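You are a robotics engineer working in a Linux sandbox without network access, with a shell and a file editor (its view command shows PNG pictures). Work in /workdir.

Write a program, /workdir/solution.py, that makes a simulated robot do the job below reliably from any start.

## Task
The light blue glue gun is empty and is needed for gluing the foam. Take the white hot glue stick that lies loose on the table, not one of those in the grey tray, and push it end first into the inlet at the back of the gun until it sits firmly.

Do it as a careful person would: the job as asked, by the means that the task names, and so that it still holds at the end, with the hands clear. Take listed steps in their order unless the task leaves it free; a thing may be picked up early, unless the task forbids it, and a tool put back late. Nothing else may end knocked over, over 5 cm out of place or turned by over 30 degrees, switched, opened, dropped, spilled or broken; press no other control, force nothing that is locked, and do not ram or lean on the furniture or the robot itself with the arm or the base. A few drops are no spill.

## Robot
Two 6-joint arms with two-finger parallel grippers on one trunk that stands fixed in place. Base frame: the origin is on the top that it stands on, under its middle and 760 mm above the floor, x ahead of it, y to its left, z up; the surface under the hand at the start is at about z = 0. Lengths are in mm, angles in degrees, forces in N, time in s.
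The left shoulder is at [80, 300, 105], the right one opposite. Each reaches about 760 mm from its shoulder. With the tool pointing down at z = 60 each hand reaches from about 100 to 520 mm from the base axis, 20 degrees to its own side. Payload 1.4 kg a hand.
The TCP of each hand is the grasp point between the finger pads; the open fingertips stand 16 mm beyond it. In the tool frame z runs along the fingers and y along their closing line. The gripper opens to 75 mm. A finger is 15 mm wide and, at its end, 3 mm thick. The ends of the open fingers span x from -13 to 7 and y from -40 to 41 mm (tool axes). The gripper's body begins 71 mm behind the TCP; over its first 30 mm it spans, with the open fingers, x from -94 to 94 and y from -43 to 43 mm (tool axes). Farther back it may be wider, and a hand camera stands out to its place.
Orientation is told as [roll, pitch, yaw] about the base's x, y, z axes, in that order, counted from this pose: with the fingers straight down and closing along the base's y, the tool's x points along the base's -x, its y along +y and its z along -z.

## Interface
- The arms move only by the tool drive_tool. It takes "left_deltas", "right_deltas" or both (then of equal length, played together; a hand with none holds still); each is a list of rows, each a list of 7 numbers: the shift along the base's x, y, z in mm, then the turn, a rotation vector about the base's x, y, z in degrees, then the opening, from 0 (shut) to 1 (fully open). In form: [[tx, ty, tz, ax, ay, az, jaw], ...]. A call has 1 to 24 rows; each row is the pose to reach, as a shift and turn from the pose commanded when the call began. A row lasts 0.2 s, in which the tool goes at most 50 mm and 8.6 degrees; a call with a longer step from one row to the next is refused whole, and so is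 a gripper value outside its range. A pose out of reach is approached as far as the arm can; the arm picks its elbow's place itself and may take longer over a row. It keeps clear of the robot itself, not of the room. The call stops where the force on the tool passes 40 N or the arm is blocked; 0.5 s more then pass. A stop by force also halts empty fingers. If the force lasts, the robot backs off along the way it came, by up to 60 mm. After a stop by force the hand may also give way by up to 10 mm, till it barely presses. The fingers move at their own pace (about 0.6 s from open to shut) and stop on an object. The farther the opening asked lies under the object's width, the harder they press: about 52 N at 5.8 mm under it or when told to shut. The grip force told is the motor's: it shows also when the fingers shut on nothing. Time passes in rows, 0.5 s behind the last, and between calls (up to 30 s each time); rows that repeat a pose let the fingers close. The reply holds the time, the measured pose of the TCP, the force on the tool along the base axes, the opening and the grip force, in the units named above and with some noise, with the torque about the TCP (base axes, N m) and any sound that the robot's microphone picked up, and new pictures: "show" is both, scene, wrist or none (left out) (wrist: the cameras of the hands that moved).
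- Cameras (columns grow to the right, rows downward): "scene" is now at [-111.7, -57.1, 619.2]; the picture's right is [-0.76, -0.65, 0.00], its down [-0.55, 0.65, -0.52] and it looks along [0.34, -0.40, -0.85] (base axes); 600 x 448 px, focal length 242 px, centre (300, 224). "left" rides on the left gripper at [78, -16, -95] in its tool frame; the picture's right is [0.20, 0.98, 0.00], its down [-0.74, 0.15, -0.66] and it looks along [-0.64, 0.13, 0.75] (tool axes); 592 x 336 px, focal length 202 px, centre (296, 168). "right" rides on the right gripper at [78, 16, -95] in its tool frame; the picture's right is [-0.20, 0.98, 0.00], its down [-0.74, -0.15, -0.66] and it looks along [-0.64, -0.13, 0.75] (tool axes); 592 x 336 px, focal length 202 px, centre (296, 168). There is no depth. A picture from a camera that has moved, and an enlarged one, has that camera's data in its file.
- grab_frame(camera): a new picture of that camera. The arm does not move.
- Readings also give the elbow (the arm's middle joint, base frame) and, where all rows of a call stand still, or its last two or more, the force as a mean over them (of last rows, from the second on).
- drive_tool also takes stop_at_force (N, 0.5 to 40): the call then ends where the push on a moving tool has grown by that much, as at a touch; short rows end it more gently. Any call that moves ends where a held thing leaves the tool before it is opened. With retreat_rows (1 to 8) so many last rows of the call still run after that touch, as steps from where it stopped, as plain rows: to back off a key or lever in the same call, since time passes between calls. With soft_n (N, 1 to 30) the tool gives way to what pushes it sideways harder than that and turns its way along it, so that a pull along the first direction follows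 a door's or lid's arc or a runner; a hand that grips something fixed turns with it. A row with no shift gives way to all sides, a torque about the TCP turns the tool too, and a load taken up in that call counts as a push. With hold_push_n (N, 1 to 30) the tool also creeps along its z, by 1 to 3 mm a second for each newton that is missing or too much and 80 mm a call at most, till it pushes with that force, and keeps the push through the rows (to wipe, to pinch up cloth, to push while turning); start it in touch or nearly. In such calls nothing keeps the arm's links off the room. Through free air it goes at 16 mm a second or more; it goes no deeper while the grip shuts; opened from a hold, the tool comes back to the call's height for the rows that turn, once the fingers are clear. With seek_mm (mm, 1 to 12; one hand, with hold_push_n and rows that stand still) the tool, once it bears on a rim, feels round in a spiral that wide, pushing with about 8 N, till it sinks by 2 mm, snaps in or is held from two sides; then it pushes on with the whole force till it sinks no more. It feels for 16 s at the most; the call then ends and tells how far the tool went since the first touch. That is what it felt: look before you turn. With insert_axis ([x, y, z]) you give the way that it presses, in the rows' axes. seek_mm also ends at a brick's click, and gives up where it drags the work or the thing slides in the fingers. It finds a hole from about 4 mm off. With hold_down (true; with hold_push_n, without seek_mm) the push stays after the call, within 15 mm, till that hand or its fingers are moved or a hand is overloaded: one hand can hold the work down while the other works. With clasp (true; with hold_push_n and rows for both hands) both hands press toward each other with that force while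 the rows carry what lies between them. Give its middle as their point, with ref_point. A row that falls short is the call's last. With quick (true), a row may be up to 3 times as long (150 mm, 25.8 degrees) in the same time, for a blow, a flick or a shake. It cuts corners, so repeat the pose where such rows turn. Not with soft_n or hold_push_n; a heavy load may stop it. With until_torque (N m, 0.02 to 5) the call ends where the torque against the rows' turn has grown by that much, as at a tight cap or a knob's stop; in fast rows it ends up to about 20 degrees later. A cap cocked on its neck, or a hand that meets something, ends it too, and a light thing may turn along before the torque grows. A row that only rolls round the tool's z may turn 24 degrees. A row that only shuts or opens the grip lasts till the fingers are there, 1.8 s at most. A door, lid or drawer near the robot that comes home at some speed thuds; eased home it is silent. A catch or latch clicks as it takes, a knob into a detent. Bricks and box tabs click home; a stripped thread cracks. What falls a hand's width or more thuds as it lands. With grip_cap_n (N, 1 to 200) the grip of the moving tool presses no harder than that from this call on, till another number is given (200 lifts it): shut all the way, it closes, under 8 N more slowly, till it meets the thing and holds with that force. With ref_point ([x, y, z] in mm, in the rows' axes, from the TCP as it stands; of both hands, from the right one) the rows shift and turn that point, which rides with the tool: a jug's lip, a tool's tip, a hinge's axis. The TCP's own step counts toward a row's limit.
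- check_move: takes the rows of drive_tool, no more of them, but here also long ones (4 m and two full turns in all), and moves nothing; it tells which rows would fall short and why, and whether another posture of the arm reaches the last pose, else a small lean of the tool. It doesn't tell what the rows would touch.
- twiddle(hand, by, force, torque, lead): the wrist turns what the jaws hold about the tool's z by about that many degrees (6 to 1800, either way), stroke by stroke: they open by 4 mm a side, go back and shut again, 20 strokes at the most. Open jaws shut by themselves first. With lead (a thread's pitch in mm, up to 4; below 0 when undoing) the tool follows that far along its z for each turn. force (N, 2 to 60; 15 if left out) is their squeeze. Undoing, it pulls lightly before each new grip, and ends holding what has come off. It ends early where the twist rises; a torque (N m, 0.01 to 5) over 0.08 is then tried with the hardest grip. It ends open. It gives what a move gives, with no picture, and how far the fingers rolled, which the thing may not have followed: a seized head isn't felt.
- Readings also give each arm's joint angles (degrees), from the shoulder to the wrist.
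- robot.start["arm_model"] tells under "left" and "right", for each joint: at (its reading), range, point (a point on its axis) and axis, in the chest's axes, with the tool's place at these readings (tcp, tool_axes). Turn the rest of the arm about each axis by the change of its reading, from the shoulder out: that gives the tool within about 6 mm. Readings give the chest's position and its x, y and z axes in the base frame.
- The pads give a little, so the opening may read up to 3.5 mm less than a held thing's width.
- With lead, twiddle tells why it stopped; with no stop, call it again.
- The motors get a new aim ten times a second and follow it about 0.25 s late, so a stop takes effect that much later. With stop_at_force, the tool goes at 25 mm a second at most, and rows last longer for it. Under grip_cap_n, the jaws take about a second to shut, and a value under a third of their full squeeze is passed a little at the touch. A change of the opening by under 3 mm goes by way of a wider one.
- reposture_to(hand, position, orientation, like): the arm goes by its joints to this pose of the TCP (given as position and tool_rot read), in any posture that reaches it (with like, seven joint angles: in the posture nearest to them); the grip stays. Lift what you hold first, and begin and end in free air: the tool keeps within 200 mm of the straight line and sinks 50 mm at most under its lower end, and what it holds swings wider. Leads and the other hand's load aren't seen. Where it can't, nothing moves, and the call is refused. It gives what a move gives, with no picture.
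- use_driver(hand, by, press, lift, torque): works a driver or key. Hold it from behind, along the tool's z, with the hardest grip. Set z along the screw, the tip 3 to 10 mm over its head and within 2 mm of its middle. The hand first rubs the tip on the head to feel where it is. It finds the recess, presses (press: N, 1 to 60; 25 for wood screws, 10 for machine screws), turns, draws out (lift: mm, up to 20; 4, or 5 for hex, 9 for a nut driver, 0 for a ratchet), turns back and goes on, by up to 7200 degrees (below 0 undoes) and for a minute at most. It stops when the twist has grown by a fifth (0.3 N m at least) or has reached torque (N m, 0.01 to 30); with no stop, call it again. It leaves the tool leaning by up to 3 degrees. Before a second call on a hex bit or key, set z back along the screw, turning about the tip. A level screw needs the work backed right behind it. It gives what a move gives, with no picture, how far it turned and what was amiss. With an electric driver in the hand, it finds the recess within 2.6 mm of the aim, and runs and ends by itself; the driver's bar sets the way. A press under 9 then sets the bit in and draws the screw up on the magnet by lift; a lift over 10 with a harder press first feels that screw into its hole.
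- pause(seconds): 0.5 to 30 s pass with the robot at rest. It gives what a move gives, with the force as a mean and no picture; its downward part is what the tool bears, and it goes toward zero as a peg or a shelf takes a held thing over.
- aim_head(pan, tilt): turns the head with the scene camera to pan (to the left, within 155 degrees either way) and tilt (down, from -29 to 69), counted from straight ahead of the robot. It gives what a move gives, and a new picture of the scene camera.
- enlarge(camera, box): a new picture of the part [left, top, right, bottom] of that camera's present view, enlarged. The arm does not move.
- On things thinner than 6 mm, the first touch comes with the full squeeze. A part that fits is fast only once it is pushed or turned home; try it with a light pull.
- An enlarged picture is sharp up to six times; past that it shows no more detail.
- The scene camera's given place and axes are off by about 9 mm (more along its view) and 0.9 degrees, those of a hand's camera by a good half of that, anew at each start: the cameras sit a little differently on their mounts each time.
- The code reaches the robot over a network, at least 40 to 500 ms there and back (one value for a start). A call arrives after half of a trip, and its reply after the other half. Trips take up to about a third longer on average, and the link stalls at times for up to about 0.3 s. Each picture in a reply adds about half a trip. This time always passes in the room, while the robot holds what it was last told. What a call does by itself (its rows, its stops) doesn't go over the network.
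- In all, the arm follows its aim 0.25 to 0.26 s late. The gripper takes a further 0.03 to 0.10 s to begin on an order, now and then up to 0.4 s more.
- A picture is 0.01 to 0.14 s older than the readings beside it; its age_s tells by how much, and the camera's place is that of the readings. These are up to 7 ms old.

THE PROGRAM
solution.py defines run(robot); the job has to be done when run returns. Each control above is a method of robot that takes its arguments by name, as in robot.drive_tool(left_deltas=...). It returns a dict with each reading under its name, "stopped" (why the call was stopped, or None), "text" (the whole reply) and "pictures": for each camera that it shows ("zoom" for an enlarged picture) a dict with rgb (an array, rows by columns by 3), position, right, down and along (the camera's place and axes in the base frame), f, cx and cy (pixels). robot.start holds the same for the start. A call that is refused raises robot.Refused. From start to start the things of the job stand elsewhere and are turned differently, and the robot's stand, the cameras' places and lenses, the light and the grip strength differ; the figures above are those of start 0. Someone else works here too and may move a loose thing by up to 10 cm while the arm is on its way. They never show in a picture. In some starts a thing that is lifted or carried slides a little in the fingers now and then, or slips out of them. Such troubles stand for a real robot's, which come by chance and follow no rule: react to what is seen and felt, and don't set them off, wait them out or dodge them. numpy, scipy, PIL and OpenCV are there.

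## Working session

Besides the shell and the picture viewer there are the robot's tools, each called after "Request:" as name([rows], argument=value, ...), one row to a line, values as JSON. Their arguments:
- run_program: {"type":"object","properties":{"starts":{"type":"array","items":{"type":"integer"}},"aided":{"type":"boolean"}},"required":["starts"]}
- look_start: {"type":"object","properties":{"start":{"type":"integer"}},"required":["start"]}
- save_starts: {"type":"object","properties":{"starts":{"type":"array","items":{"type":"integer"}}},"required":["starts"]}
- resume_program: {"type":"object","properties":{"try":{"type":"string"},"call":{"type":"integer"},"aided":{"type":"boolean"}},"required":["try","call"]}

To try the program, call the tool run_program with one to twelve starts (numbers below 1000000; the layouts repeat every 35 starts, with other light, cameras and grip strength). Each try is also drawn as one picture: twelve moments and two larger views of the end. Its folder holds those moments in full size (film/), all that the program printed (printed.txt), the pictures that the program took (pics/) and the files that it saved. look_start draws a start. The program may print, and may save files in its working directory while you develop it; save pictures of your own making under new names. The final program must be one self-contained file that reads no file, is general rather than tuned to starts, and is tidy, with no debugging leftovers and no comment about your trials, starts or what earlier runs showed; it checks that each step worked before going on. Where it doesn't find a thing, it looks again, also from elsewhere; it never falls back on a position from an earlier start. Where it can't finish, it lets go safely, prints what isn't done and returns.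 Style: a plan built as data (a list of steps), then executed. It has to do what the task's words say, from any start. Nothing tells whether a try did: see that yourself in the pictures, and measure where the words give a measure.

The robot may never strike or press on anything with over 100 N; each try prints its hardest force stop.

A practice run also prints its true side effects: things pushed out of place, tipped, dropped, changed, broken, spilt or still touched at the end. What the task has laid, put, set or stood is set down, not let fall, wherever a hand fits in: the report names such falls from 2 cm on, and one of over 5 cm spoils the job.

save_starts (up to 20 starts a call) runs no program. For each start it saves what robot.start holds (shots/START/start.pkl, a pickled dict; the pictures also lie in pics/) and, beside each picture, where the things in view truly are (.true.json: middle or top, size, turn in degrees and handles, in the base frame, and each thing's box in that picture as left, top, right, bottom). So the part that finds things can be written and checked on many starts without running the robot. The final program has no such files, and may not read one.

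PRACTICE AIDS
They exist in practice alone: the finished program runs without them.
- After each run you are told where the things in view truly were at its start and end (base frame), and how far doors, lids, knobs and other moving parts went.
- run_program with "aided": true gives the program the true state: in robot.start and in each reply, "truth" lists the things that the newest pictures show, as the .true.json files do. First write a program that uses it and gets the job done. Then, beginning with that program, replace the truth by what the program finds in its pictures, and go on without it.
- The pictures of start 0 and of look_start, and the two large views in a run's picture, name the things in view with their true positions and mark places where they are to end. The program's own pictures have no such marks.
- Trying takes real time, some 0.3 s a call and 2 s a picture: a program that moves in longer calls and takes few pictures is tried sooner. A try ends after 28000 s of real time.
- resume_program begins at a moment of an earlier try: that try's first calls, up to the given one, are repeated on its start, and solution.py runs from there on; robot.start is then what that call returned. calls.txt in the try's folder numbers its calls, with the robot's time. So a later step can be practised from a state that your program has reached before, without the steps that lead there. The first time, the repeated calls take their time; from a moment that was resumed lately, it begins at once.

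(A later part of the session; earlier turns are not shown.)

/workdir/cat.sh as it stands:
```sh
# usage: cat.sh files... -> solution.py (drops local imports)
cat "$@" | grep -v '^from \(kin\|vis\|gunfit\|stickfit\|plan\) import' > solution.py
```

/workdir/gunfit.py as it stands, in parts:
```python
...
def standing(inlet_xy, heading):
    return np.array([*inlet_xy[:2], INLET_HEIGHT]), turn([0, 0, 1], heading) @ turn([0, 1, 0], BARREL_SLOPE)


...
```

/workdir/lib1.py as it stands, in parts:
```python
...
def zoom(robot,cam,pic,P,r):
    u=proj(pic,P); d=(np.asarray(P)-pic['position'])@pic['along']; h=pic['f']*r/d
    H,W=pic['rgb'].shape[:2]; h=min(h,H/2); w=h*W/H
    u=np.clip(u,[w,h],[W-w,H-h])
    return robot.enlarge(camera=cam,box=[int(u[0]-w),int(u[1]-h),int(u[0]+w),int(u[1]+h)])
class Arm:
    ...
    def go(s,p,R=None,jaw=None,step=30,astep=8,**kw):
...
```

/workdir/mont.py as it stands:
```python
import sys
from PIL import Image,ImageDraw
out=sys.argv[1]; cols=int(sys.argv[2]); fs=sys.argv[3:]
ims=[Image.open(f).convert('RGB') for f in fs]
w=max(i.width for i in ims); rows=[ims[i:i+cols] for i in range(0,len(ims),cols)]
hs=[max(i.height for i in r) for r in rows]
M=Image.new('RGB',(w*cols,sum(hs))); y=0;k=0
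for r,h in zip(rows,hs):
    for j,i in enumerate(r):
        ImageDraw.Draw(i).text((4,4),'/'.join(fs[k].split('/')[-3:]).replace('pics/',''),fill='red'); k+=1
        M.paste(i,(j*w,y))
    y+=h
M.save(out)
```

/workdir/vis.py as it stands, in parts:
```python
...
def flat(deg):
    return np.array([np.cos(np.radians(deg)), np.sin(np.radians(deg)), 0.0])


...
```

```bash
cd /workdir && cat kin.py lib1.py vis.py gunfit.py ex5.py
```

```text
import numpy as np
from scipy.spatial.transform import Rotation as Rot
R0=np.diag([-1.,1,-1])
def rot_of(rpy): return Rot.from_euler('xyz',rpy,degrees=True).as_matrix()@R0
def rpy_of(R): return Rot.from_matrix(R@R0).as_euler('xyz',degrees=True)
def unit(v): v=np.asarray(v,float); return v/np.linalg.norm(v,axis=-1,keepdims=True)
def turn(axis,deg): return Rot.from_rotvec(unit(axis)*deg,degrees=True).as_matrix()
UP,FORE,BEND,WRIST,HAND,CRANK=264.0,252.3,13.77,73.8,166.6,43.8
LO=np.array([-140,-88,2,-88,-88,-118.]); HI=np.array([140,118,175,88,88,118.])
BASE={'left':np.array([60,300,105.]),'right':np.array([60,-300,105.])}
def fk(side,q):
    """q: swing (ccw), shoulder, elbow, wrist pitch, wrist yaw, roll"""
    a=np.radians(np.asarray(q,float)); s,c=np.sin,np.cos
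    e=np.stack([c(a[...,0]),s(a[...,0]),0*a[...,0]],-1); n=np.stack([-e[...,1],e[...,0],0*a[...,0]],-1); z=np.array([0,0,1.])
    d=lambda t: s(t)[...,None]*e+c(t)[...,None]*z
    sh=BASE[side]+20*e; el=sh+UP*d(a[...,1]); w5=el+FORE*d(a[...,1]+a[...,2]-np.radians(BEND))
    t=a[...,1]+a[...,2]+a[...,3]; u=d(t)
    w6=w5+WRIST*u
    tz=c(a[...,4])[...,None]*u+s(a[...,4])[...,None]*n
    x0=d(t+np.pi/2); y0=np.cross(tz,x0)
    tx=c(a[...,5])[...,None]*x0+s(a[...,5])[...,None]*y0
    R=np.stack([tx,np.cross(tz,tx),tz],-1)
    return w6+HAND*tz+CRANK*tx,R,(sh,el,w5,w6)
def ik(side,p,R):
    p=np.asarray(p,float); tz=R[...,2]; w=p-HAND*tz-CRANK*R[...,0]-BASE[side]
    a0=np.arctan2(w[...,1],w[...,0]); e=np.stack([np.cos(a0),np.sin(a0),0*a0],-1); n=np.stack([-e[...,1],e[...,0],0*a0],-1)
    a4=np.arcsin(np.clip((tz*n).sum(-1),-1,1)); t=np.arctan2((tz*e).sum(-1),tz[...,2])%(2*np.pi)
    r=np.hypot(w[...,0],w[...,1])-20-WRIST*np.sin(t); h=w[...,2]-WRIST*np.cos(t); D=np.hypot(r,h)
    cb=(D*D-UP*UP-FORE*FORE)/(2*UP*FORE); b=np.arccos(np.clip(cb,-1,1))
    a1=np.arctan2(r,h)-np.arctan2(FORE*np.sin(b),UP+FORE*np.cos(b)); a2=b+np.radians(BEND)
    x0=np.cos(t)[...,None]*e-np.sin(t)[...,None]*np.array([0,0,1.]); y0=np.cross(tz,x0)
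    a5=np.arctan2((R[...,0]*y0).sum(-1),(R[...,0]*x0).sum(-1))
    q=np.degrees(np.stack([a0,a1,a2,t-a1-a2,a4,a5],-1))
    margin=np.minimum(np.minimum(q-LO,HI-q).min(-1),np.where(cb<1,np.degrees(b)-10,-100*(cb-1)-10))
    return q,np.minimum(margin,(np.hypot(w[...,0],w[...,1])-70)/3)
import pickle
def proj(pic,P):
    d=np.asarray(P,float)-pic['position']
    z=d@pic['along']
    return np.stack([pic['cx']+pic['f']*(d@pic['right'])/z,pic['cy']+pic['f']*(d@pic['down'])/z],-1)
def zoom(robot,cam,pic,P,r):
    u=proj(pic,P); d=(np.asarray(P)-pic['position'])@pic['along']; h=pic['f']*r/d
    H,W=pic['rgb'].shape[:2]; h=min(h,H/2); w=h*W/H
    u=np.clip(u,[w,h],[W-w,H-h])
    return robot.enlarge(camera=cam,box=[int(u[0]-w),int(u[1]-h),int(u[0]+w),int(u[1]+h)])
class Arm:
    def __init__(s,robot,side):
        s.robot=robot; s.side=side; s.last=robot.start; s.jaw=1.0
        s.p,s.R=s.meas()
    def meas(s): return np.array(s.last[s.side+'_position'],float),rot_of(s.last[s.side+'_tool_rot'])
    def q(s): return ik(s.side,s.p,s.R)[0]
    def play(s,poses,hold=1,quiet=False,**kw):
        while poses:
            part,poses=poses[:22],poses[22:]
            rows=[[float(v) for v in (*(p-s.p),*Rot.from_matrix(R@s.R.T).as_rotvec(degrees=True),s.jaw)] for p,R in part]
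            if not poses: rows+=[rows[-1]]*hold
            s.last=s.robot.drive_tool(**{s.side+'_deltas':rows},**({k:v for k,v in kw.items() if k!='show'} if poses else kw))
            s.p,s.R=part[-1]
            if s.last['stopped']:
                print('STOP',s.last['stopped']); s.p,s.R=s.meas(); break
            if np.linalg.norm(s.meas()[0]-s.p)>15:
                print('OFF',s.p.round(),ik(s.side,s.p,s.R)[0].round(),[l for l in s.last['text'].split('\n') if not l.startswith(('left_','chest','head'))], s.robot.check_move(**{s.side+'_deltas':rows[:1]})['text']); raise SystemExit
        mp,mR=s.meas()
        if not quiet: print(s.side[0],'cmd',s.p.round(1),'err',(mp-s.p).round(1),Rot.from_matrix(mR@s.R.T).as_rotvec(degrees=True).round(1),'F',s.last[s.side+'_wrist_force'],'gap',s.last[s.side+'_finger_gap'],'t',s.last['time'])
        return s.last
    def go(s,p,R=None,jaw=None,step=30,astep=8,**kw):
        p=np.array(p,float); R=s.R if R is None else R
        if jaw is not None: s.jaw=jaw
        d=p-s.p; rv=Rot.from_matrix(R@s.R.T).as_rotvec(degrees=True)
        n=int(max(1,np.ceil(np.linalg.norm(d)/step),np.ceil(np.linalg.norm(rv)/astep)))
        poses=[(s.p+d*(i+1)/n,Rot.from_rotvec(rv*(i+1)/n,degrees=True).as_matrix()@s.R) for i in range(n)]
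        m=min(ik(s.side,*x)[1] for x in poses)
        if m<0: print('UNREACHABLE',m)
        return s.play(poses,**kw)
    def goq(s,q,jaw=None,**kw):
        if jaw is not None: s.jaw=jaw
        q0=s.q()
        for n in range(1,200):
            P,R,_=fk(s.side,np.linspace(q0,q,n+1))
            if np.linalg.norm(np.diff(P,axis=0),axis=1).max()<40 and np.degrees(Rot.from_matrix(R[1:]@R[:-1].transpose(0,2,1)).magnitude()).max()<8: break
        return s.play(list(zip(P[1:],R[1:])),**kw)
import numpy as np, cv2
from scipy import ndimage as ndi
from scipy.optimize import least_squares
from kin import *
#--
STICK_LEN, STICK_R = 100.0, 3.5


def project(pic, points):
    d = np.asarray(points, float) - pic['position']
    z = np.maximum(d @ pic['along'], 1.0)
    return np.stack([pic['cx'] + pic['f'] * (d @ pic['right']) / z,
                     pic['cy'] + pic['f'] * (d @ pic['down']) / z], -1)


def rays(pic, uv):
    uv = np.asarray(uv, float)
    return unit(pic['along'] + (uv[..., :1] - pic['cx']) / pic['f'] * pic['right']
                + (uv[..., 1:] - pic['cy']) / pic['f'] * pic['down'])


def on_plane(pic, uv, z):
    d = rays(pic, uv)
    return pic['position'] + d * (z - pic['position'][2]) / np.minimum(d[..., 2:], -1e-3)


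def inside(pic, uv, border=1):
    h, w = pic['rgb'].shape[:2]
    return (uv >= border).all(-1) & (uv[..., 0] <= w - border) & (uv[..., 1] <= h - border)


def sample(img, uv):
    uv = (uv - 0.5).astype(np.float32)
    return cv2.remap(img, uv[..., 0], uv[..., 1], cv2.INTER_LINEAR, borderMode=cv2.BORDER_REPLICATE)


def flat(deg):
    return np.array([np.cos(np.radians(deg)), np.sin(np.radians(deg)), 0.0])


def log_colour(pic, blur=0.6):
    return np.log(cv2.GaussianBlur(pic['rgb'].astype(np.float32), (0, 0), blur) + 12)


def stick_candidates(pic, centre, half, z=STICK_R, cell=1.5, most=6):
    """Pale bars of the stick's size on the table, best first: (score, middle, heading)."""
    img = log_colour(pic)
    n = int(half / cell)
    grid = np.arange(-n, n + 1) * cell
    steps = lambda mm: int(round(mm / cell))

    def patch(deg):
        pts = np.array([*centre[:2], z]) + grid[None, :, None] * flat(deg) + grid[:, None, None] * flat(deg + 90)
        uv = project(pic, pts)
        return pts, sample(img, uv), inside(pic, uv)

    _, top, seen = patch(0)
    warm = (top[..., 0] - top[..., 2])[seen]
    if warm.size < 100:
        return []
    wood = np.percentile(warm, 75)
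    found = []
    for deg in range(0, 180, 3):
        pts, top, seen = patch(deg)
        top = ndi.uniform_filter(top, (max(1, steps(3)), steps(5), 1))
        blue, warm = top[..., 2], top[..., 0] - top[..., 2]
        sides = lambda a, mm: (np.roll(a, steps(mm), 0), np.roll(a, -steps(mm), 0))
        core = np.minimum(*sides(blue, 1.5))
        ridge = np.clip((core - np.maximum(*sides(blue, 7))) / 0.12, -0.5, 1) * seen
        pale = np.clip((np.maximum(*sides(warm, 7.5)) - warm) / 0.08, 0, 1)
        ridge = np.where(ridge > 0, ridge * pale, ridge)
        woody = np.clip((warm - wood + 0.22) / 0.1, 0, 1)
        mean = lambda a, mm: ndi.uniform_filter1d(a, steps(mm), axis=1, mode='constant')
        tail = mean(np.maximum(ridge, 0), 15)
        beyond = np.roll(tail, steps(62), 1) + np.roll(tail, -steps(62), 1)
        score = mean(ridge, 96) * (0.6 + 0.2 * mean(sum(sides(woody, 9)), 110)) - 0.2 * beyond
        score[:, :steps(45)] = score[:, -steps(45):] = score[:steps(10)] = score[-steps(10):] = 0
        for i, j in zip(*np.nonzero((score > 0.3) & (score == ndi.maximum_filter(score, (5, 21))))):
            found.append((float(score[i, j] + 0.01 * (core[i, j] - blue[i - steps(7), j])), pts[i, j], float(deg)))
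    best = []
    for c in sorted(found, key=lambda c: -c[0]):
        if all(np.linalg.norm(c[1] - b[1]) > 40 for b in best):
            best.append(c)
    return best[:most]
from vis import *
#--
# The gun's frame: origin in the middle of the inlet's face, x into the barrel, z to the gun's top.
BARREL_SLOPE, INLET_HEIGHT = 36.0, 94.0
RING_R, BORE_R = 7.0, 4.0
DARK_MARKS = np.array([[0, 0, 4], [48, 0, 22], [72, 0, 20.5], [112, 0, 2]])  # ring, lamp, dot, nozzle


def gun_shell():
    arc = np.radians(np.linspace(0, 90, 5))
    barrel = [(x, s * (w - r + r * np.cos(a)), z + up * r * np.sin(a))
              for x, top, foot, w, r in [(2.0, 9.5, -11.3, 9.5, 4), (7.7, 14.4, -17.6, 13.5, 7.6),
                                         (36.4, 21.7, -17, 13.5, 7.9), (83.8, 20.3, -16.8, 13.5, 7.4),
                                         (94, 14.8, -11.3, 12.6, 6.5), (101, 7.3, -7.8, 7, 6.3)]
              for z, up in ((top - r, 1), (foot + r, -1)) for s in (1, -1) for a in arc]
    handle = [(x + r * np.cos(a), s * w, z + r * np.sin(a))
              for x, z in [(6.5, -16.9), (36.2, -14.7), (21.3, -95.9), (-6.5, -96)]
              for r, w in ((2.9, 9.2), (2.0, 11.2), (0, 12.1)) for s in (1, -1)
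              for a in np.radians(np.arange(0, 360, 45))]
    return np.array(barrel), np.unique(np.round(handle, 2), axis=0)


GUN_SHELL = gun_shell()


def standing(inlet_xy, heading):
    return np.array([*inlet_xy[:2], INLET_HEIGHT]), turn([0, 0, 1], heading) @ turn([0, 1, 0], BARREL_SLOPE)


def heading_of(v):
    return float(np.degrees(np.arctan2(v[1], v[0])))


def blueness(pic):
    c = cv2.GaussianBlur(pic['rgb'].astype(np.float32), (0, 0), 0.8)
    return (c[..., 1] - c[..., 0]) / (c[..., 1] + c[..., 0] + 10), c.max(2)


def outline(pic, pose):
    """The convex outlines of barrel and handle in the picture."""
    hulls = []
    for part in GUN_SHELL:
        uv = project(pic, pose[0] + part @ pose[1].T)
        hulls.append(uv[cv2.convexHull(uv.astype(np.float32), returnPoints=False)[:, 0]])
    return hulls


def outline_distance(hulls, uv):
    """Signed distance in pixels of points from the gun's outline, below zero inside."""
    each = []
    for h in hulls:
        edge = np.roll(h, -1, 0) - h
        normal = unit(np.stack([edge[:, 1], -edge[:, 0]], 1))
        each.append((uv @ normal.T - (h * normal).sum(1)).max(1))
    return np.min(each, 0)


def silhouette(pic, pose, shrink=1):
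    h, w = pic['rgb'].shape[:2]
    mask = np.zeros((h // shrink, w // shrink), np.uint8)
    for hull in outline(pic, pose):
        cv2.fillConvexPoly(mask, np.clip((hull / shrink - 0.5) * 16, -1e6, 1e6).astype(np.int32), 1, shift=4)
    return mask > 0


def gun_mask(pic):
    """Light blue pixels, the threshold set between the strongest blue in view and neutral grey."""
    blue, light = blueness(pic)
    lit = np.where(light > 45, blue, -1)
    strong = np.percentile(lit, 99)
    return ndi.binary_opening(lit > max(0.03, strong - 0.12), iterations=1), light


def gun_places(pic):
    """Where there is much light blue in the picture, likeliest first."""
    blue, light = blueness(pic)
    mm = 800 / pic['f']
    mass = cv2.GaussianBlur(np.clip(blue - 0.04, 0, 0.12) * (light > 70), (0, 0), 18 / mm)
    rows, cols = np.nonzero((mass == ndi.maximum_filter(mass, int(100 / mm))) & (mass > 0.01))
    order = np.argsort(-mass[rows, cols])
    return list(on_plane(pic, np.stack([cols, rows], 1)[order].reshape(-1, 2), 60))


def fit_standing_gun(pic, near):
    """The standing gun whose silhouette best covers the blue about a place: (overlap, pose)."""
    mask, light = gun_mask(pic)
    h, w = mask.shape
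    uv = np.stack(np.meshgrid(np.arange(w), np.arange(h)), -1) + 0.5
    mask &= np.linalg.norm(on_plane(pic, uv, 60) - near, axis=-1) < 130
    small = cv2.resize(mask.astype(np.float32), (w // 2, h // 2), interpolation=cv2.INTER_AREA)

    def gain(x):
        cover = silhouette(pic, standing(x[:2], x[2]), 2)
        return (small[cover].sum() * 2 - cover.sum()) / max(cover.sum(), 1), cover

    trials = []
    for heading in range(0, 360, 12):
        cover = gain([*near[:2], heading])[1].astype(np.float32)
        if cover.any():
            pad = 70
            match = cv2.matchTemplate(cv2.copyMakeBorder(small, pad, pad, pad, pad, cv2.BORDER_CONSTANT), cover, cv2.TM_CCORR)
            shift = 2.0 * (np.array(cv2.minMaxLoc(match)[3]) - pad)
            inlet = on_plane(pic, project(pic, [*near[:2], INLET_HEIGHT]) + shift, INLET_HEIGHT)
            trials.append(np.array([*inlet[:2], heading]))
    best = (0.0, standing(near, 0))
    if mask.sum() < 50:
        return best
    body = np.percentile(light[mask], 70)
    darkest = ndi.minimum_filter(light, max(1, int(5 * pic['f'] / np.linalg.norm(near - pic['position']))))
    for x in sorted(trials, key=lambda x: -gain(x)[0])[:6]:
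        now = gain(x)[0]
        for step in (4, 2, 1, 0.5):
            for _ in range(12):
                value, y = max(((gain(x + d)[0], x + d) for d in step * np.vstack([np.eye(3), -np.eye(3)])),
                               key=lambda t: t[0])
                if value <= now:
                    break
                now, x = value, y
        origin, axes = standing(x[:2], x[2])
        marks = sample(darkest, project(pic, origin + DARK_MARKS @ axes.T)[None])
        score = 0.35 * (now + 1) + 0.3 * np.clip(2.5 - 3 * marks / body, 0, 1).mean()
        if score > best[0]:
            best = (float(score), (origin, axes))
    return best
def save(name,x): pickle.dump(x,open(name+'.pkl','wb'))
def settle(A,p,R,n=2,**kw):
    for i in range(n):
        mp,mR=A.meas(); r=A.go(A.p+p-mp,R@mR.T@A.R,hold=2,**kw)
    return r
def run(robot):
    A=Arm(robot,'right'); A.goq([0,-35,80,85,0,0],quiet=True)
    pic=robot.aim_head(pan=-23,tilt=55)['pictures']['scene']
    wide=zoom(robot,'scene',pic,[290,-190,0],300)['pictures']['zoom']
    _,c,deg=stick_candidates(wide,[320,-200],380)[0]
    sc,gun=max((fit_standing_gun(zoom(robot,'scene',pic,P,110)['pictures']['zoom'],P) for P in gun_places(wide)[:2]),key=lambda t:t[0])
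    print(c,deg,sc,gun[0],heading_of(gun[1][:,0]))
    a=20
    def grasp(c,deg):
        s=flat(deg); R=np.stack([s,np.cross([0,0,-1],s),[0,0,-1]],1)@turn([0,1,0],a)
        return c-s*35-R@[-2,0,12],R
    deg=max((deg,deg+180),key=lambda d:ik('right',*grasp(c,d))[1])
    p,R=grasp(c,deg); print(ik('right',p,R))
    r=A.goq(ik('right',p+[0,0,70],R)[0],jaw=0.35,show='wrist',hold=2); log=[]
    for h in (30,15):
        w=r['pictures']['right']; z=zoom(robot,'right',w,c,70)['pictures']['zoom']; log+=[w,z]
        C=stick_candidates(w,c,100,cell=1); print([(round(x[0],2),x[1].round(),x[2]) for x in C[:2]])
        c=C[0][1]; deg+=(C[0][2]-deg+90)%180-90; p,R=grasp(c,deg)
        r=settle(A,p+[0,0,h],R,1,show='wrist')
    r=A.go(A.p-[0,0,28],step=2,stop_at_force=6,show='wrist'); print(r['text'])
    r=A.go(A.p,jaw=0,hold=4,show='wrist'); log.append(r['pictures']['right'])
    r=A.go(A.p+[0,0,90],show='wrist'); log.append(r['pictures']['right'])
    log.append(robot.enlarge(camera='right',box=[150,0,446,168])['pictures']['zoom'])
    s_t=np.array([np.cos(np.radians(a)),0,np.sin(np.radians(a))]); tip_t=np.array([-2,0,12])+85*s_t
    R=gun[1]@np.diag([1.,-1,-1])@turn([0,1,0],a); p=gun[0]-25*gun[1][:,0]-R@tip_t
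    print(ik('right',p,R),R@s_t,gun[1][:,0])
    A.goq(ik('right',p+[0,0,20],R)[0])
    r=settle(A,p,R,1,show='both'); log.append(r['pictures']['right'])
    log.append(robot.enlarge(camera='right',box=[130,0,426,168])['pictures']['zoom'])
    log.append(zoom(robot,'scene',r['pictures']['scene'],gun[0],110)['pictures']['zoom'])
    save('log',(log,gun,A.p,A.R,r))
```

```bash
cd /workdir && cat runs/012_start61/printed.txt | cut -c1-250; python3 mont.py my/m.png 2 runs/012_start61/pics/015_right.png runs/012_start61/pics/016_zoom.png runs/012_start61/pics/019_right.png runs/012_start61/pics/020_zoom.png runs/012_start61/pics/021_zoom.png runs/012_start61/pics/014_right.png
```

```text
[ 236.  -383.     3.5] 90.0 0.9546239051168615 [ 257.75520481 -194.06150123   94.        ] -178.00000000000003
(array([ 16.56892272,  -9.09878255, 145.28242288,  49.74203409,
       -19.13642522, -72.4313398 ]), np.float64(29.717577121708786))
r cmd [ 236.  -345.8   85.5] err [-1.7  1.  -0.5] [ 0.2  0.2 -0.5] F [0.1, 0.3, 0.8] gap 25.8 t 14.0
[(1.0, array([ 237., -389.,    4.]), 93.0), (0.42, array([ 237., -340.,    4.]), 87.0)]
r cmd [ 237.1 -352.7   45.9] err [-1.  -0.1 -0.1] [ 0.3  0.1 -0.2] F [0.2, 1.4, 1.8] gap 25.8 t 16.2
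[(1.0, array([ 237., -392.,    4.]), 93.0), (0.33, array([ 238., -347.,    4.]), 87.0)]
r cmd [ 236.5 -354.7   30.6] err [-1.  -0.4  1.1] [ 0.4  0.  -0.1] F [-0.9, 0.1, 0.0] gap 25.8 t 18.2
STOP stopped in row 8 (right hand): the force on the tool changed by as much as was asked; the commanded pose now lies on the row's line, as far along as the tool got
r cmd [ 236.5 -354.9   20. ] err [0. 0. 0.] [0. 0. 0.] F [0.0, 1.4, 1.3] gap 25.5 t 20.6
time: 20.6
left_position: [398.7, 297.6, 132.6]
left_tool_rot: [-0.3, -0.3, 0.2]
left_wrist_force: [-0.2, -0.2, -1.4]
left_moment: [0.01, -0.01, 0.0]
left_finger_gap: 75.0
left_finger_force: 0.0
left_joint angles: [0.2, 24.8, 0.0, 72.4, 82.4, 89.7, 0.4]
left_elbow: [192.4, 299.7, 344.7]
right_position: [236.5, -354.9, 20.0]
right_tool_rot: [0.2, 20.5, 93.7]
right_wrist_force: [0.0, 1.4, 1.3]
right_moment: [0.04, -0.06, 0.04]
right_finger_gap: 25.5
right_finger_force: 0.1
right_joint angles: [14.6, -12.0, 0.0, 146.5, 49.7, 110.1, -78.3]
right_elbow: [24.8, -309.0, 362.2]
right joints allow a turn about the tool's z of: [220.0, -30.0]
chest position: [0.2, 0.1, 105.1]
chest axes: [[1.0, 0.0, 0.0], [0.0, 1.0, 0.0], [0.0, 0.0, 1.0]]
head pan, tilt: [-23.0, 55.0]
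stopped in row 8 (right hand): the force on the tool changed by as much as was asked; the commanded pose now lies on the row's line, as far along as the tool got
r cmd [ 236.5 -354.9   20. ] err [ 0.4 -0.4  0.1] [-0.1 -0.1 -0.2] F [-1.9, -0.3, 2.4] gap 4.8 t 22.6
r cmd [ 236.5 -354.9  110. ] err [ 1.3  1.6 -0.2] [-0.1 -0.1 -0.1] F [0.2, -1.1, -1.5] gap 4.7 t 24.1
(array([21.38542664,  2.28639277, 91.36875254, 71.20917087, -5.24932485,
       18.68753604]), np.float64(16.79082912927936)) [-0.80852416 -0.02823429 -0.58778525] [-0.80852416 -0.02823429 -0.58778525]
r cmd [ 341.5 -191.1  189.6] err [ 0.4 -0.7 -0.1] [-0.2 -0.3 -0.1] F [-1.8, -2.4, -2.3] gap 4.7 t 27.9
r cmd [ 341.  -190.5  169.8] err [-1.2 -2.  -1.2] [-0.6 -0.2 -0.2] F [3.6, -0.1, 2.1] gap 4.7 t 29.1
```

View /workdir/my/m.png

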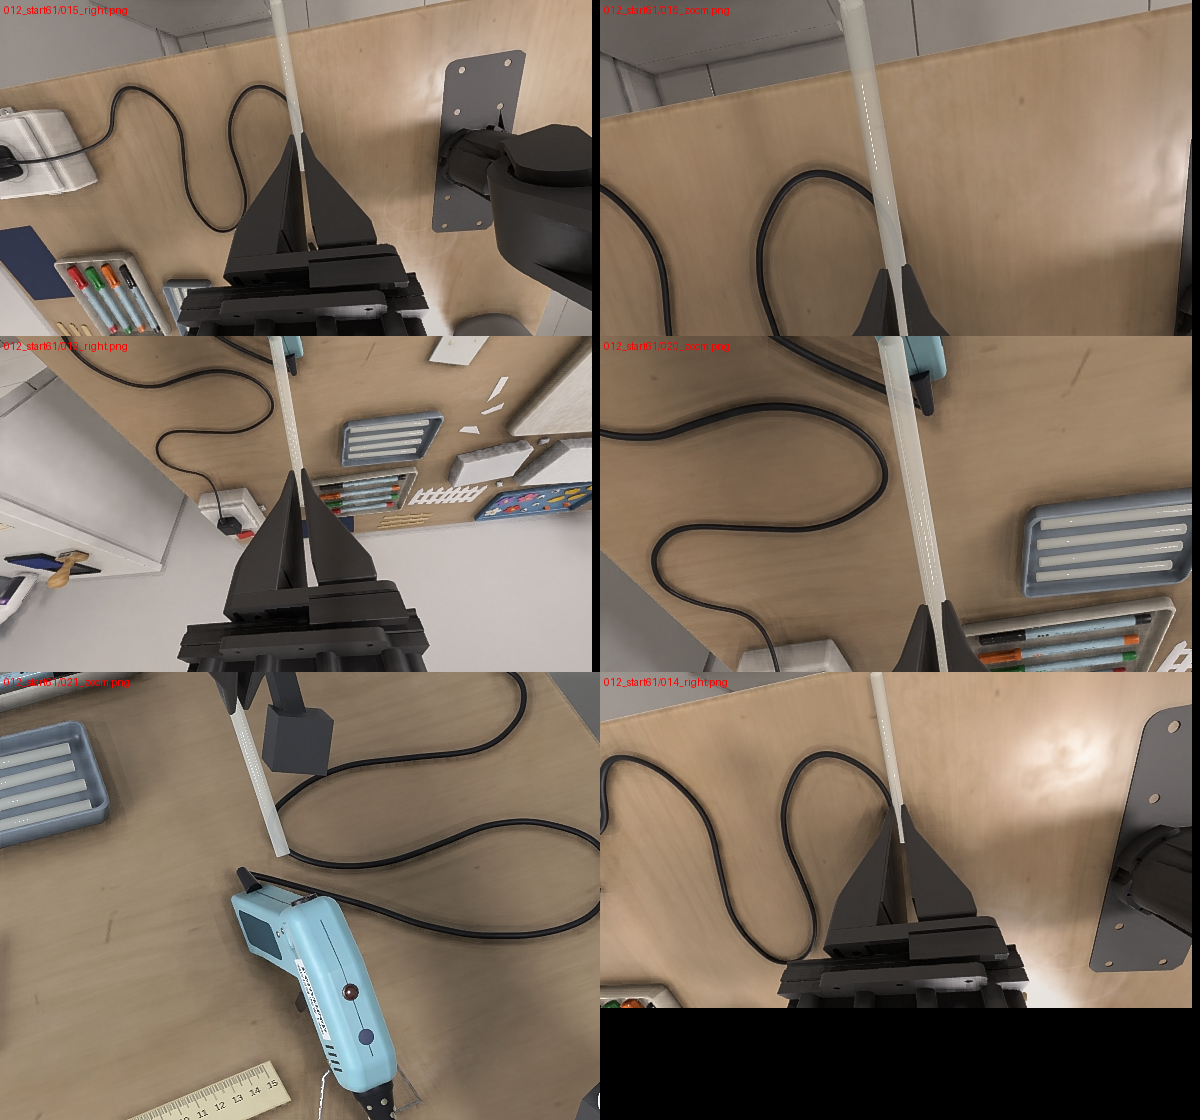

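```bash
cd /workdir
python3 -c "
import pickle
log,gun,p,R,r=pickle.load(open('runs/012_start61/log.pkl','rb'))
for t in r['truth']: print(t) if 'glue' in str(t) else None
print(r.keys())
"
```

```text
{'name': 'hot glue stick', 'centre': [322.0, -196.0, 133.0], 'size': [7.0, 7.0, 100.0], 'yaw': 64.0, 'tilt': 126, 'foot_top_z': [99.0, 166.0]}
{'name': 'glue gun inlet', 'top': [227.0, -201.0, 69.0], 'size': [8.0, 8.0], 'yaw': 30.0}
{'name': 'glue gun', 'centre': [245.0, -200.0, 53.0], 'size': [181.0, 27.0, 107.0], 'yaw': -177.0, 'tilt': 0, 'foot_top_z': [0.0, 107.0]}
{'name': 'glue gun cord', 'centre': [357.0, -328.0, 6.0], 'corners': [[533.0, -370.0, 56.0], [333.0, -195.0, 25.0], [245.0, -366.0, 2.0], [427.0, -426.0, 3.0]], 'top_z': 56.0}
{'name': 'hot glue stick', 'centre': [430.0, -85.0, 7.0], 'size': [7.0, 7.0, 100.0], 'yaw': -5.0, 'tilt': 90, 'foot_top_z': [3.0, 12.0]}
{'name': 'hot glue stick', 'centre': [446.0, -87.0, 7.0], 'size': [7.0, 7.0, 100.0], 'yaw': -4.0, 'tilt': 90, 'foot_top_z': [3.0, 12.0]}
{'name': 'glue stick tray', 'centre': [455.0, -85.0, 8.0], 'size': [125.0, 75.0, 16.0], 'yaw': -94.0, 'tilt': 0, 'foot_top_z': [0.0, 16.0]}
{'name': 'hot glue stick', 'centre': [462.0, -85.0, 7.0], 'size': [7.0, 7.0, 100.0], 'yaw': -3.0, 'tilt': 90, 'foot_top_z': [3.0, 12.0]}
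dict_keys(['stopped', 'text', 'time', 'left_position', 'left_tool_rot', 'left_wrist_force', 'left_mean force', 'left_moment', 'left_finger_gap', 'left_finger_force', 'left_joint angles', 'left_elbow', 'right_position', 'right_tool_rot', 'right_wrist_force', 'right_mean force', 'right_moment', 'right_finger_gap', 'right_finger_force', 'right_joint angles', 'right_elbow', "right joints allow a turn about the tool's z of", 'chest position', 'chest axes', 'head pan, tilt', 'truth', 'pictures'])
```

```bash
cd /workdir && cat > ex6.py <<'E'
def save(name,x): pickle.dump(x,open(name+'.pkl','wb'))
def T(r,name):
    c=[t for t in r['truth'] if t['name']==name]
    if name=='hot glue stick': c=sorted(c,key=lambda t:-t['centre'][2])
    return c[0] if c else None
def brief(r): print('   ',[l for l in r['text'].split('\n') if not l.startswith(('left_','chest','head','right_elbow','right_joint','right joints','time'))])
def look(robot,pic,P):
    r=zoom(robot,'scene',pic,P,110); s,g,i=T(r,'hot glue stick'),T(r,'glue gun'),T(r,'glue gun inlet')
    print('  stick',s['centre'],s['tilt'],s['yaw'],'gun',g['centre'],g['yaw'],g['tilt'],'inlet',i and i['top']); return s,g
def run(robot):
    A=Arm(robot,'right'); A.jaw=0
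    pic=robot.grab_frame(camera='scene')['pictures']['scene']; P=[260,-200,94]
    s,g=look(robot,pic,P)
    ax=standing([0,0],g['yaw'])[1][:,0]; ring=np.array([*(np.array(g['centre'][:2])-15.1*flat(g['yaw'])[:2]),94])
    for back in (65,56):
        A.go(A.p+ring-back*ax-s['centre'],hold=2); s,g=look(robot,pic,P)
    for k in range(8):
        r=A.go(A.p+ax*6,step=2,hold=3); s,g=look(robot,pic,P); print('depth',((s['centre']-ring)@ax+50).round(1),'Fax',(r['right_mean force']@ax).round(1), r['right_mean force'])
E
sh cat.sh kin.py lib1.py vis.py gunfit.py ex6.py
```

```text
(no output)
```

Request:
resume_program(try="012_start61", call=18, aided=true)

```text
start 61: the program ran to its end; ended at 51 s after 22 calls; force stops 0; side effects: glue stick is still touched; picture: runs/013_start61/film.png
truly, at the start (base frame, mm): hot glue stick middle [240.0, -391.0, 3.0], turned -178.0 degrees; glue gun inlet top [227.0, -201.0, 69.0], turned 30.0 degrees; bamboo board middle [361.0, 284.0, 8.0], turned -97.0 degrees; card fence middle [300.0, 300.0, 16.0], turned -126.0 degrees; felt pen middle [301.0, 237.0, 21.0], turned -37.0 degrees; long foam slab middle [565.0, 270.0, 11.0], turned -96.0 degrees; foam crumb middle [545.0, 398.0, 3.0], turned -25.0 degrees; pen cap middle [254.0, 174.0, 22.0], turned -37.0 degrees; foam crumb middle [508.0, 152.0, 3.0], turned -75.0 degrees; craft chick middle [581.0, 436.0, 38.0], turned -104.0 degrees; small foam block middle [538.0, 85.0, 11.0], turned -81.0 degrees; card offcut middle [438.0, 45.0, 0.0], turned -70.0 degrees; foam egg middle [552.0, 515.0, 27.0], turned -160.0 degrees; card offcut middle [410.0, 36.0, 0.0], turned 0.0 degrees; foam wing middle [660.0, 346.0, 5.0], turned -110.0 degrees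; foam wing middle [667.0, 311.0, 5.0], turned 75.0 degrees
truly, at the end (base frame, mm): hot glue stick middle [272.0, -196.0, 101.0], turned 65.0 degrees; glue gun inlet top [185.0, -201.0, 69.0], turned 33.0 degrees; glue gun middle [203.0, -199.0, 53.0], turned -174.0 degrees; bamboo board middle [361.0, 284.0, 8.0], turned -97.0 degrees; glue gun trigger middle [195.0, -200.0, 29.0], turned to -0.0 degrees (shut 0.0, open 24.0); card fence middle [300.0, 300.0, 16.0], turned -126.0 degrees; felt pen middle [301.0, 237.0, 21.0], turned -37.0 degrees; ruler middle [212.0, -90.0, 1.0], turned -87.0 degrees; glue gun cord middle [356.0, -329.0, 6.0]; long foam slab middle [565.0, 270.0, 11.0], turned -96.0 degrees; drip tile middle [330.0, -25.0, 3.0], turned -107.0 degrees; hot glue stick middle [430.0, -85.0, 7.0], turned -5.0 degrees; foam crumb middle [545.0, 398.0, 3.0], turned -25.0 degrees; pen cap middle [254.0, 174.0, 22.0], turned -37.0 degrees; foam crumb middle [508.0, 152.0, 3.0], turned -75.0 degrees; hot glue stick middle [446.0, -87.0, 7.0], turned -4.0 degrees
truly, parts that move: glue gun trigger turns from 0 (shut) to 24 (open) degrees: -0 at the start, -0 to -0 on the way, -0 at the end; wire stand turns from 0 (shut) to 125 (open) degrees: -0 at the start, -0 to -0 on the way, -0 at the end
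  stick [322.0, -195.0, 133.0] 126 63.0 gun [245.0, -200.0, 53.0] -177.0 0 inlet [227.0, -201.0, 69.0]
r cmd [ 330.8 -193.7  167.8] err [1.2 0.5 1.7] [ 0.1 -0.2  0.2] F [2.7, 0.9, 1.8] gap 5.1 t 31.0
  stick [314.0, -197.0, 133.0] 126 63.0 gun [245.0, -200.0, 53.0] -177.0 0 inlet [227.0, -201.0, 69.0]
r cmd [ 322.1 -193.5  161.7] err [-0.4  0.2  1.3] [0.1 0.1 0.3] F [1.9, 0.6, 2.3] gap 5.1 t 32.5
  stick [304.0, -197.0, 127.0] 126 63.0 gun [245.0, -200.0, 53.0] -177.0 0 inlet [227.0, -201.0, 69.0]
r cmd [ 317.3 -193.8  158.2] err [0.3 0.1 0.2] [0.3 0.2 0.1] F [1.8, 0.8, 0.8] gap 5.1 t 34.8
  stick [299.0, -197.0, 122.0] 126 63.0 gun [245.0, -200.0, 53.0] -177.0 0 inlet [227.0, -201.0, 69.0]
depth 2.0 Fax -3.1 [2.91, 0.66, 1.3]
r cmd [ 312.4 -194.   154.7] err [6.  1.9 1. ] [ 0.7 -0.9  0.2] F [2.8, -0.1, 1.2] gap 5.1 t 37.1
  stick [301.0, -195.0, 119.0] 127 62.0 gun [245.0, -200.0, 53.0] -177.0 0 inlet [227.0, -201.0, 69.0]
depth 2.1 Fax -4.4 [3.28, 0.76, 2.88]
r cmd [ 307.6 -194.3  151.1] err [8.2 3.  1.4] [ 0.9 -2.  -0. ] F [2.3, 1.1, 2.1] gap 5.1 t 39.4
  stick [299.0, -195.0, 117.0] 126 63.0 gun [241.0, -200.0, 53.0] -177.0 0 inlet [223.0, -201.0, 69.0]
depth 4.9 Fax -4.0 [3.31, 0.27, 2.19]
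r cmd [ 302.7 -194.5  147.6] err [6.9 1.6 1.3] [ 0.7 -1.5 -0. ] F [2.8, 0.5, 1.3] gap 5.1 t 41.6
  stick [292.0, -197.0, 114.0] 125 64.0 gun [232.0, -200.0, 53.0] -176.0 0 inlet [214.0, -201.0, 69.0]
depth 12.4 Fax -4.2 [3.45, 0.79, 2.4]
r cmd [ 297.9 -194.8  144.1] err [5.9 3.1 1.5] [ 0.7 -1.2  0.1] F [2.8, 0.3, 1.6] gap 5.1 t 43.9
  stick [286.0, -196.0, 111.0] 124 64.0 gun [224.0, -199.0, 53.0] -175.0 0 inlet [206.0, -201.0, 69.0]
depth 18.9 Fax -4.3 [3.62, 0.46, 2.37]
r cmd [ 293.  -195.   140.6] err [ 5.7  2.  -0.6] [ 0.7 -1.2 -0. ] F [3.0, 0.8, 2.3] gap 5.1 t 46.2
  stick [281.0, -197.0, 106.0] 124 64.0 gun [215.0, -199.0, 53.0] -175.0 0 inlet [196.0, -201.0, 69.0]
depth 26.0 Fax -4.1 [3.19, 0.95, 2.49]
r cmd [ 288.2 -195.3  137. ] err [5.6 2.8 0.9] [ 0.8 -1.2  0.1] F [3.4, 0.5, 3.0] gap 5.1 t 48.5
  stick [276.0, -197.0, 103.0] 124 65.0 gun [209.0, -199.0, 53.0] -175.0 0 inlet [190.0, -201.0, 69.0]
depth 31.8 Fax -4.0 [3.14, 0.61, 2.49]
r cmd [ 283.3 -195.5  133.5] err [6.5 3.4 1.7] [ 0.9 -1.4  0.2] F [3.3, 0.4, 2.7] gap 5.1 t 50.8
  stick [272.0, -196.0, 101.0] 122 65.0 gun [203.0, -199.0, 53.0] -174.0 0 inlet [185.0, -201.0, 69.0]
depth 36.1 Fax -4.9 [3.66, 0.65, 3.26]
```

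```bash
cd /workdir && ls runs/013_start61/pics; python3 mont.py my/m.png 3 $(ls runs/013_start61/pics/*zoom.png | tail -9 | head -6)
```

```text
023_zoom.json
023_zoom.png
024_scene.json
024_scene.png
025_zoom.json
025_zoom.png
027_zoom.json
027_zoom.png
029_zoom.json
029_zoom.png
032_zoom.json
032_zoom.png
034_zoom.json
034_zoom.png
036_zoom.json
036_zoom.png
039_zoom.json
039_zoom.png
041_zoom.json
041_zoom.png
043_zoom.json
043_zoom.png
046_zoom.json
046_zoom.png
048_zoom.json
048_zoom.png
```

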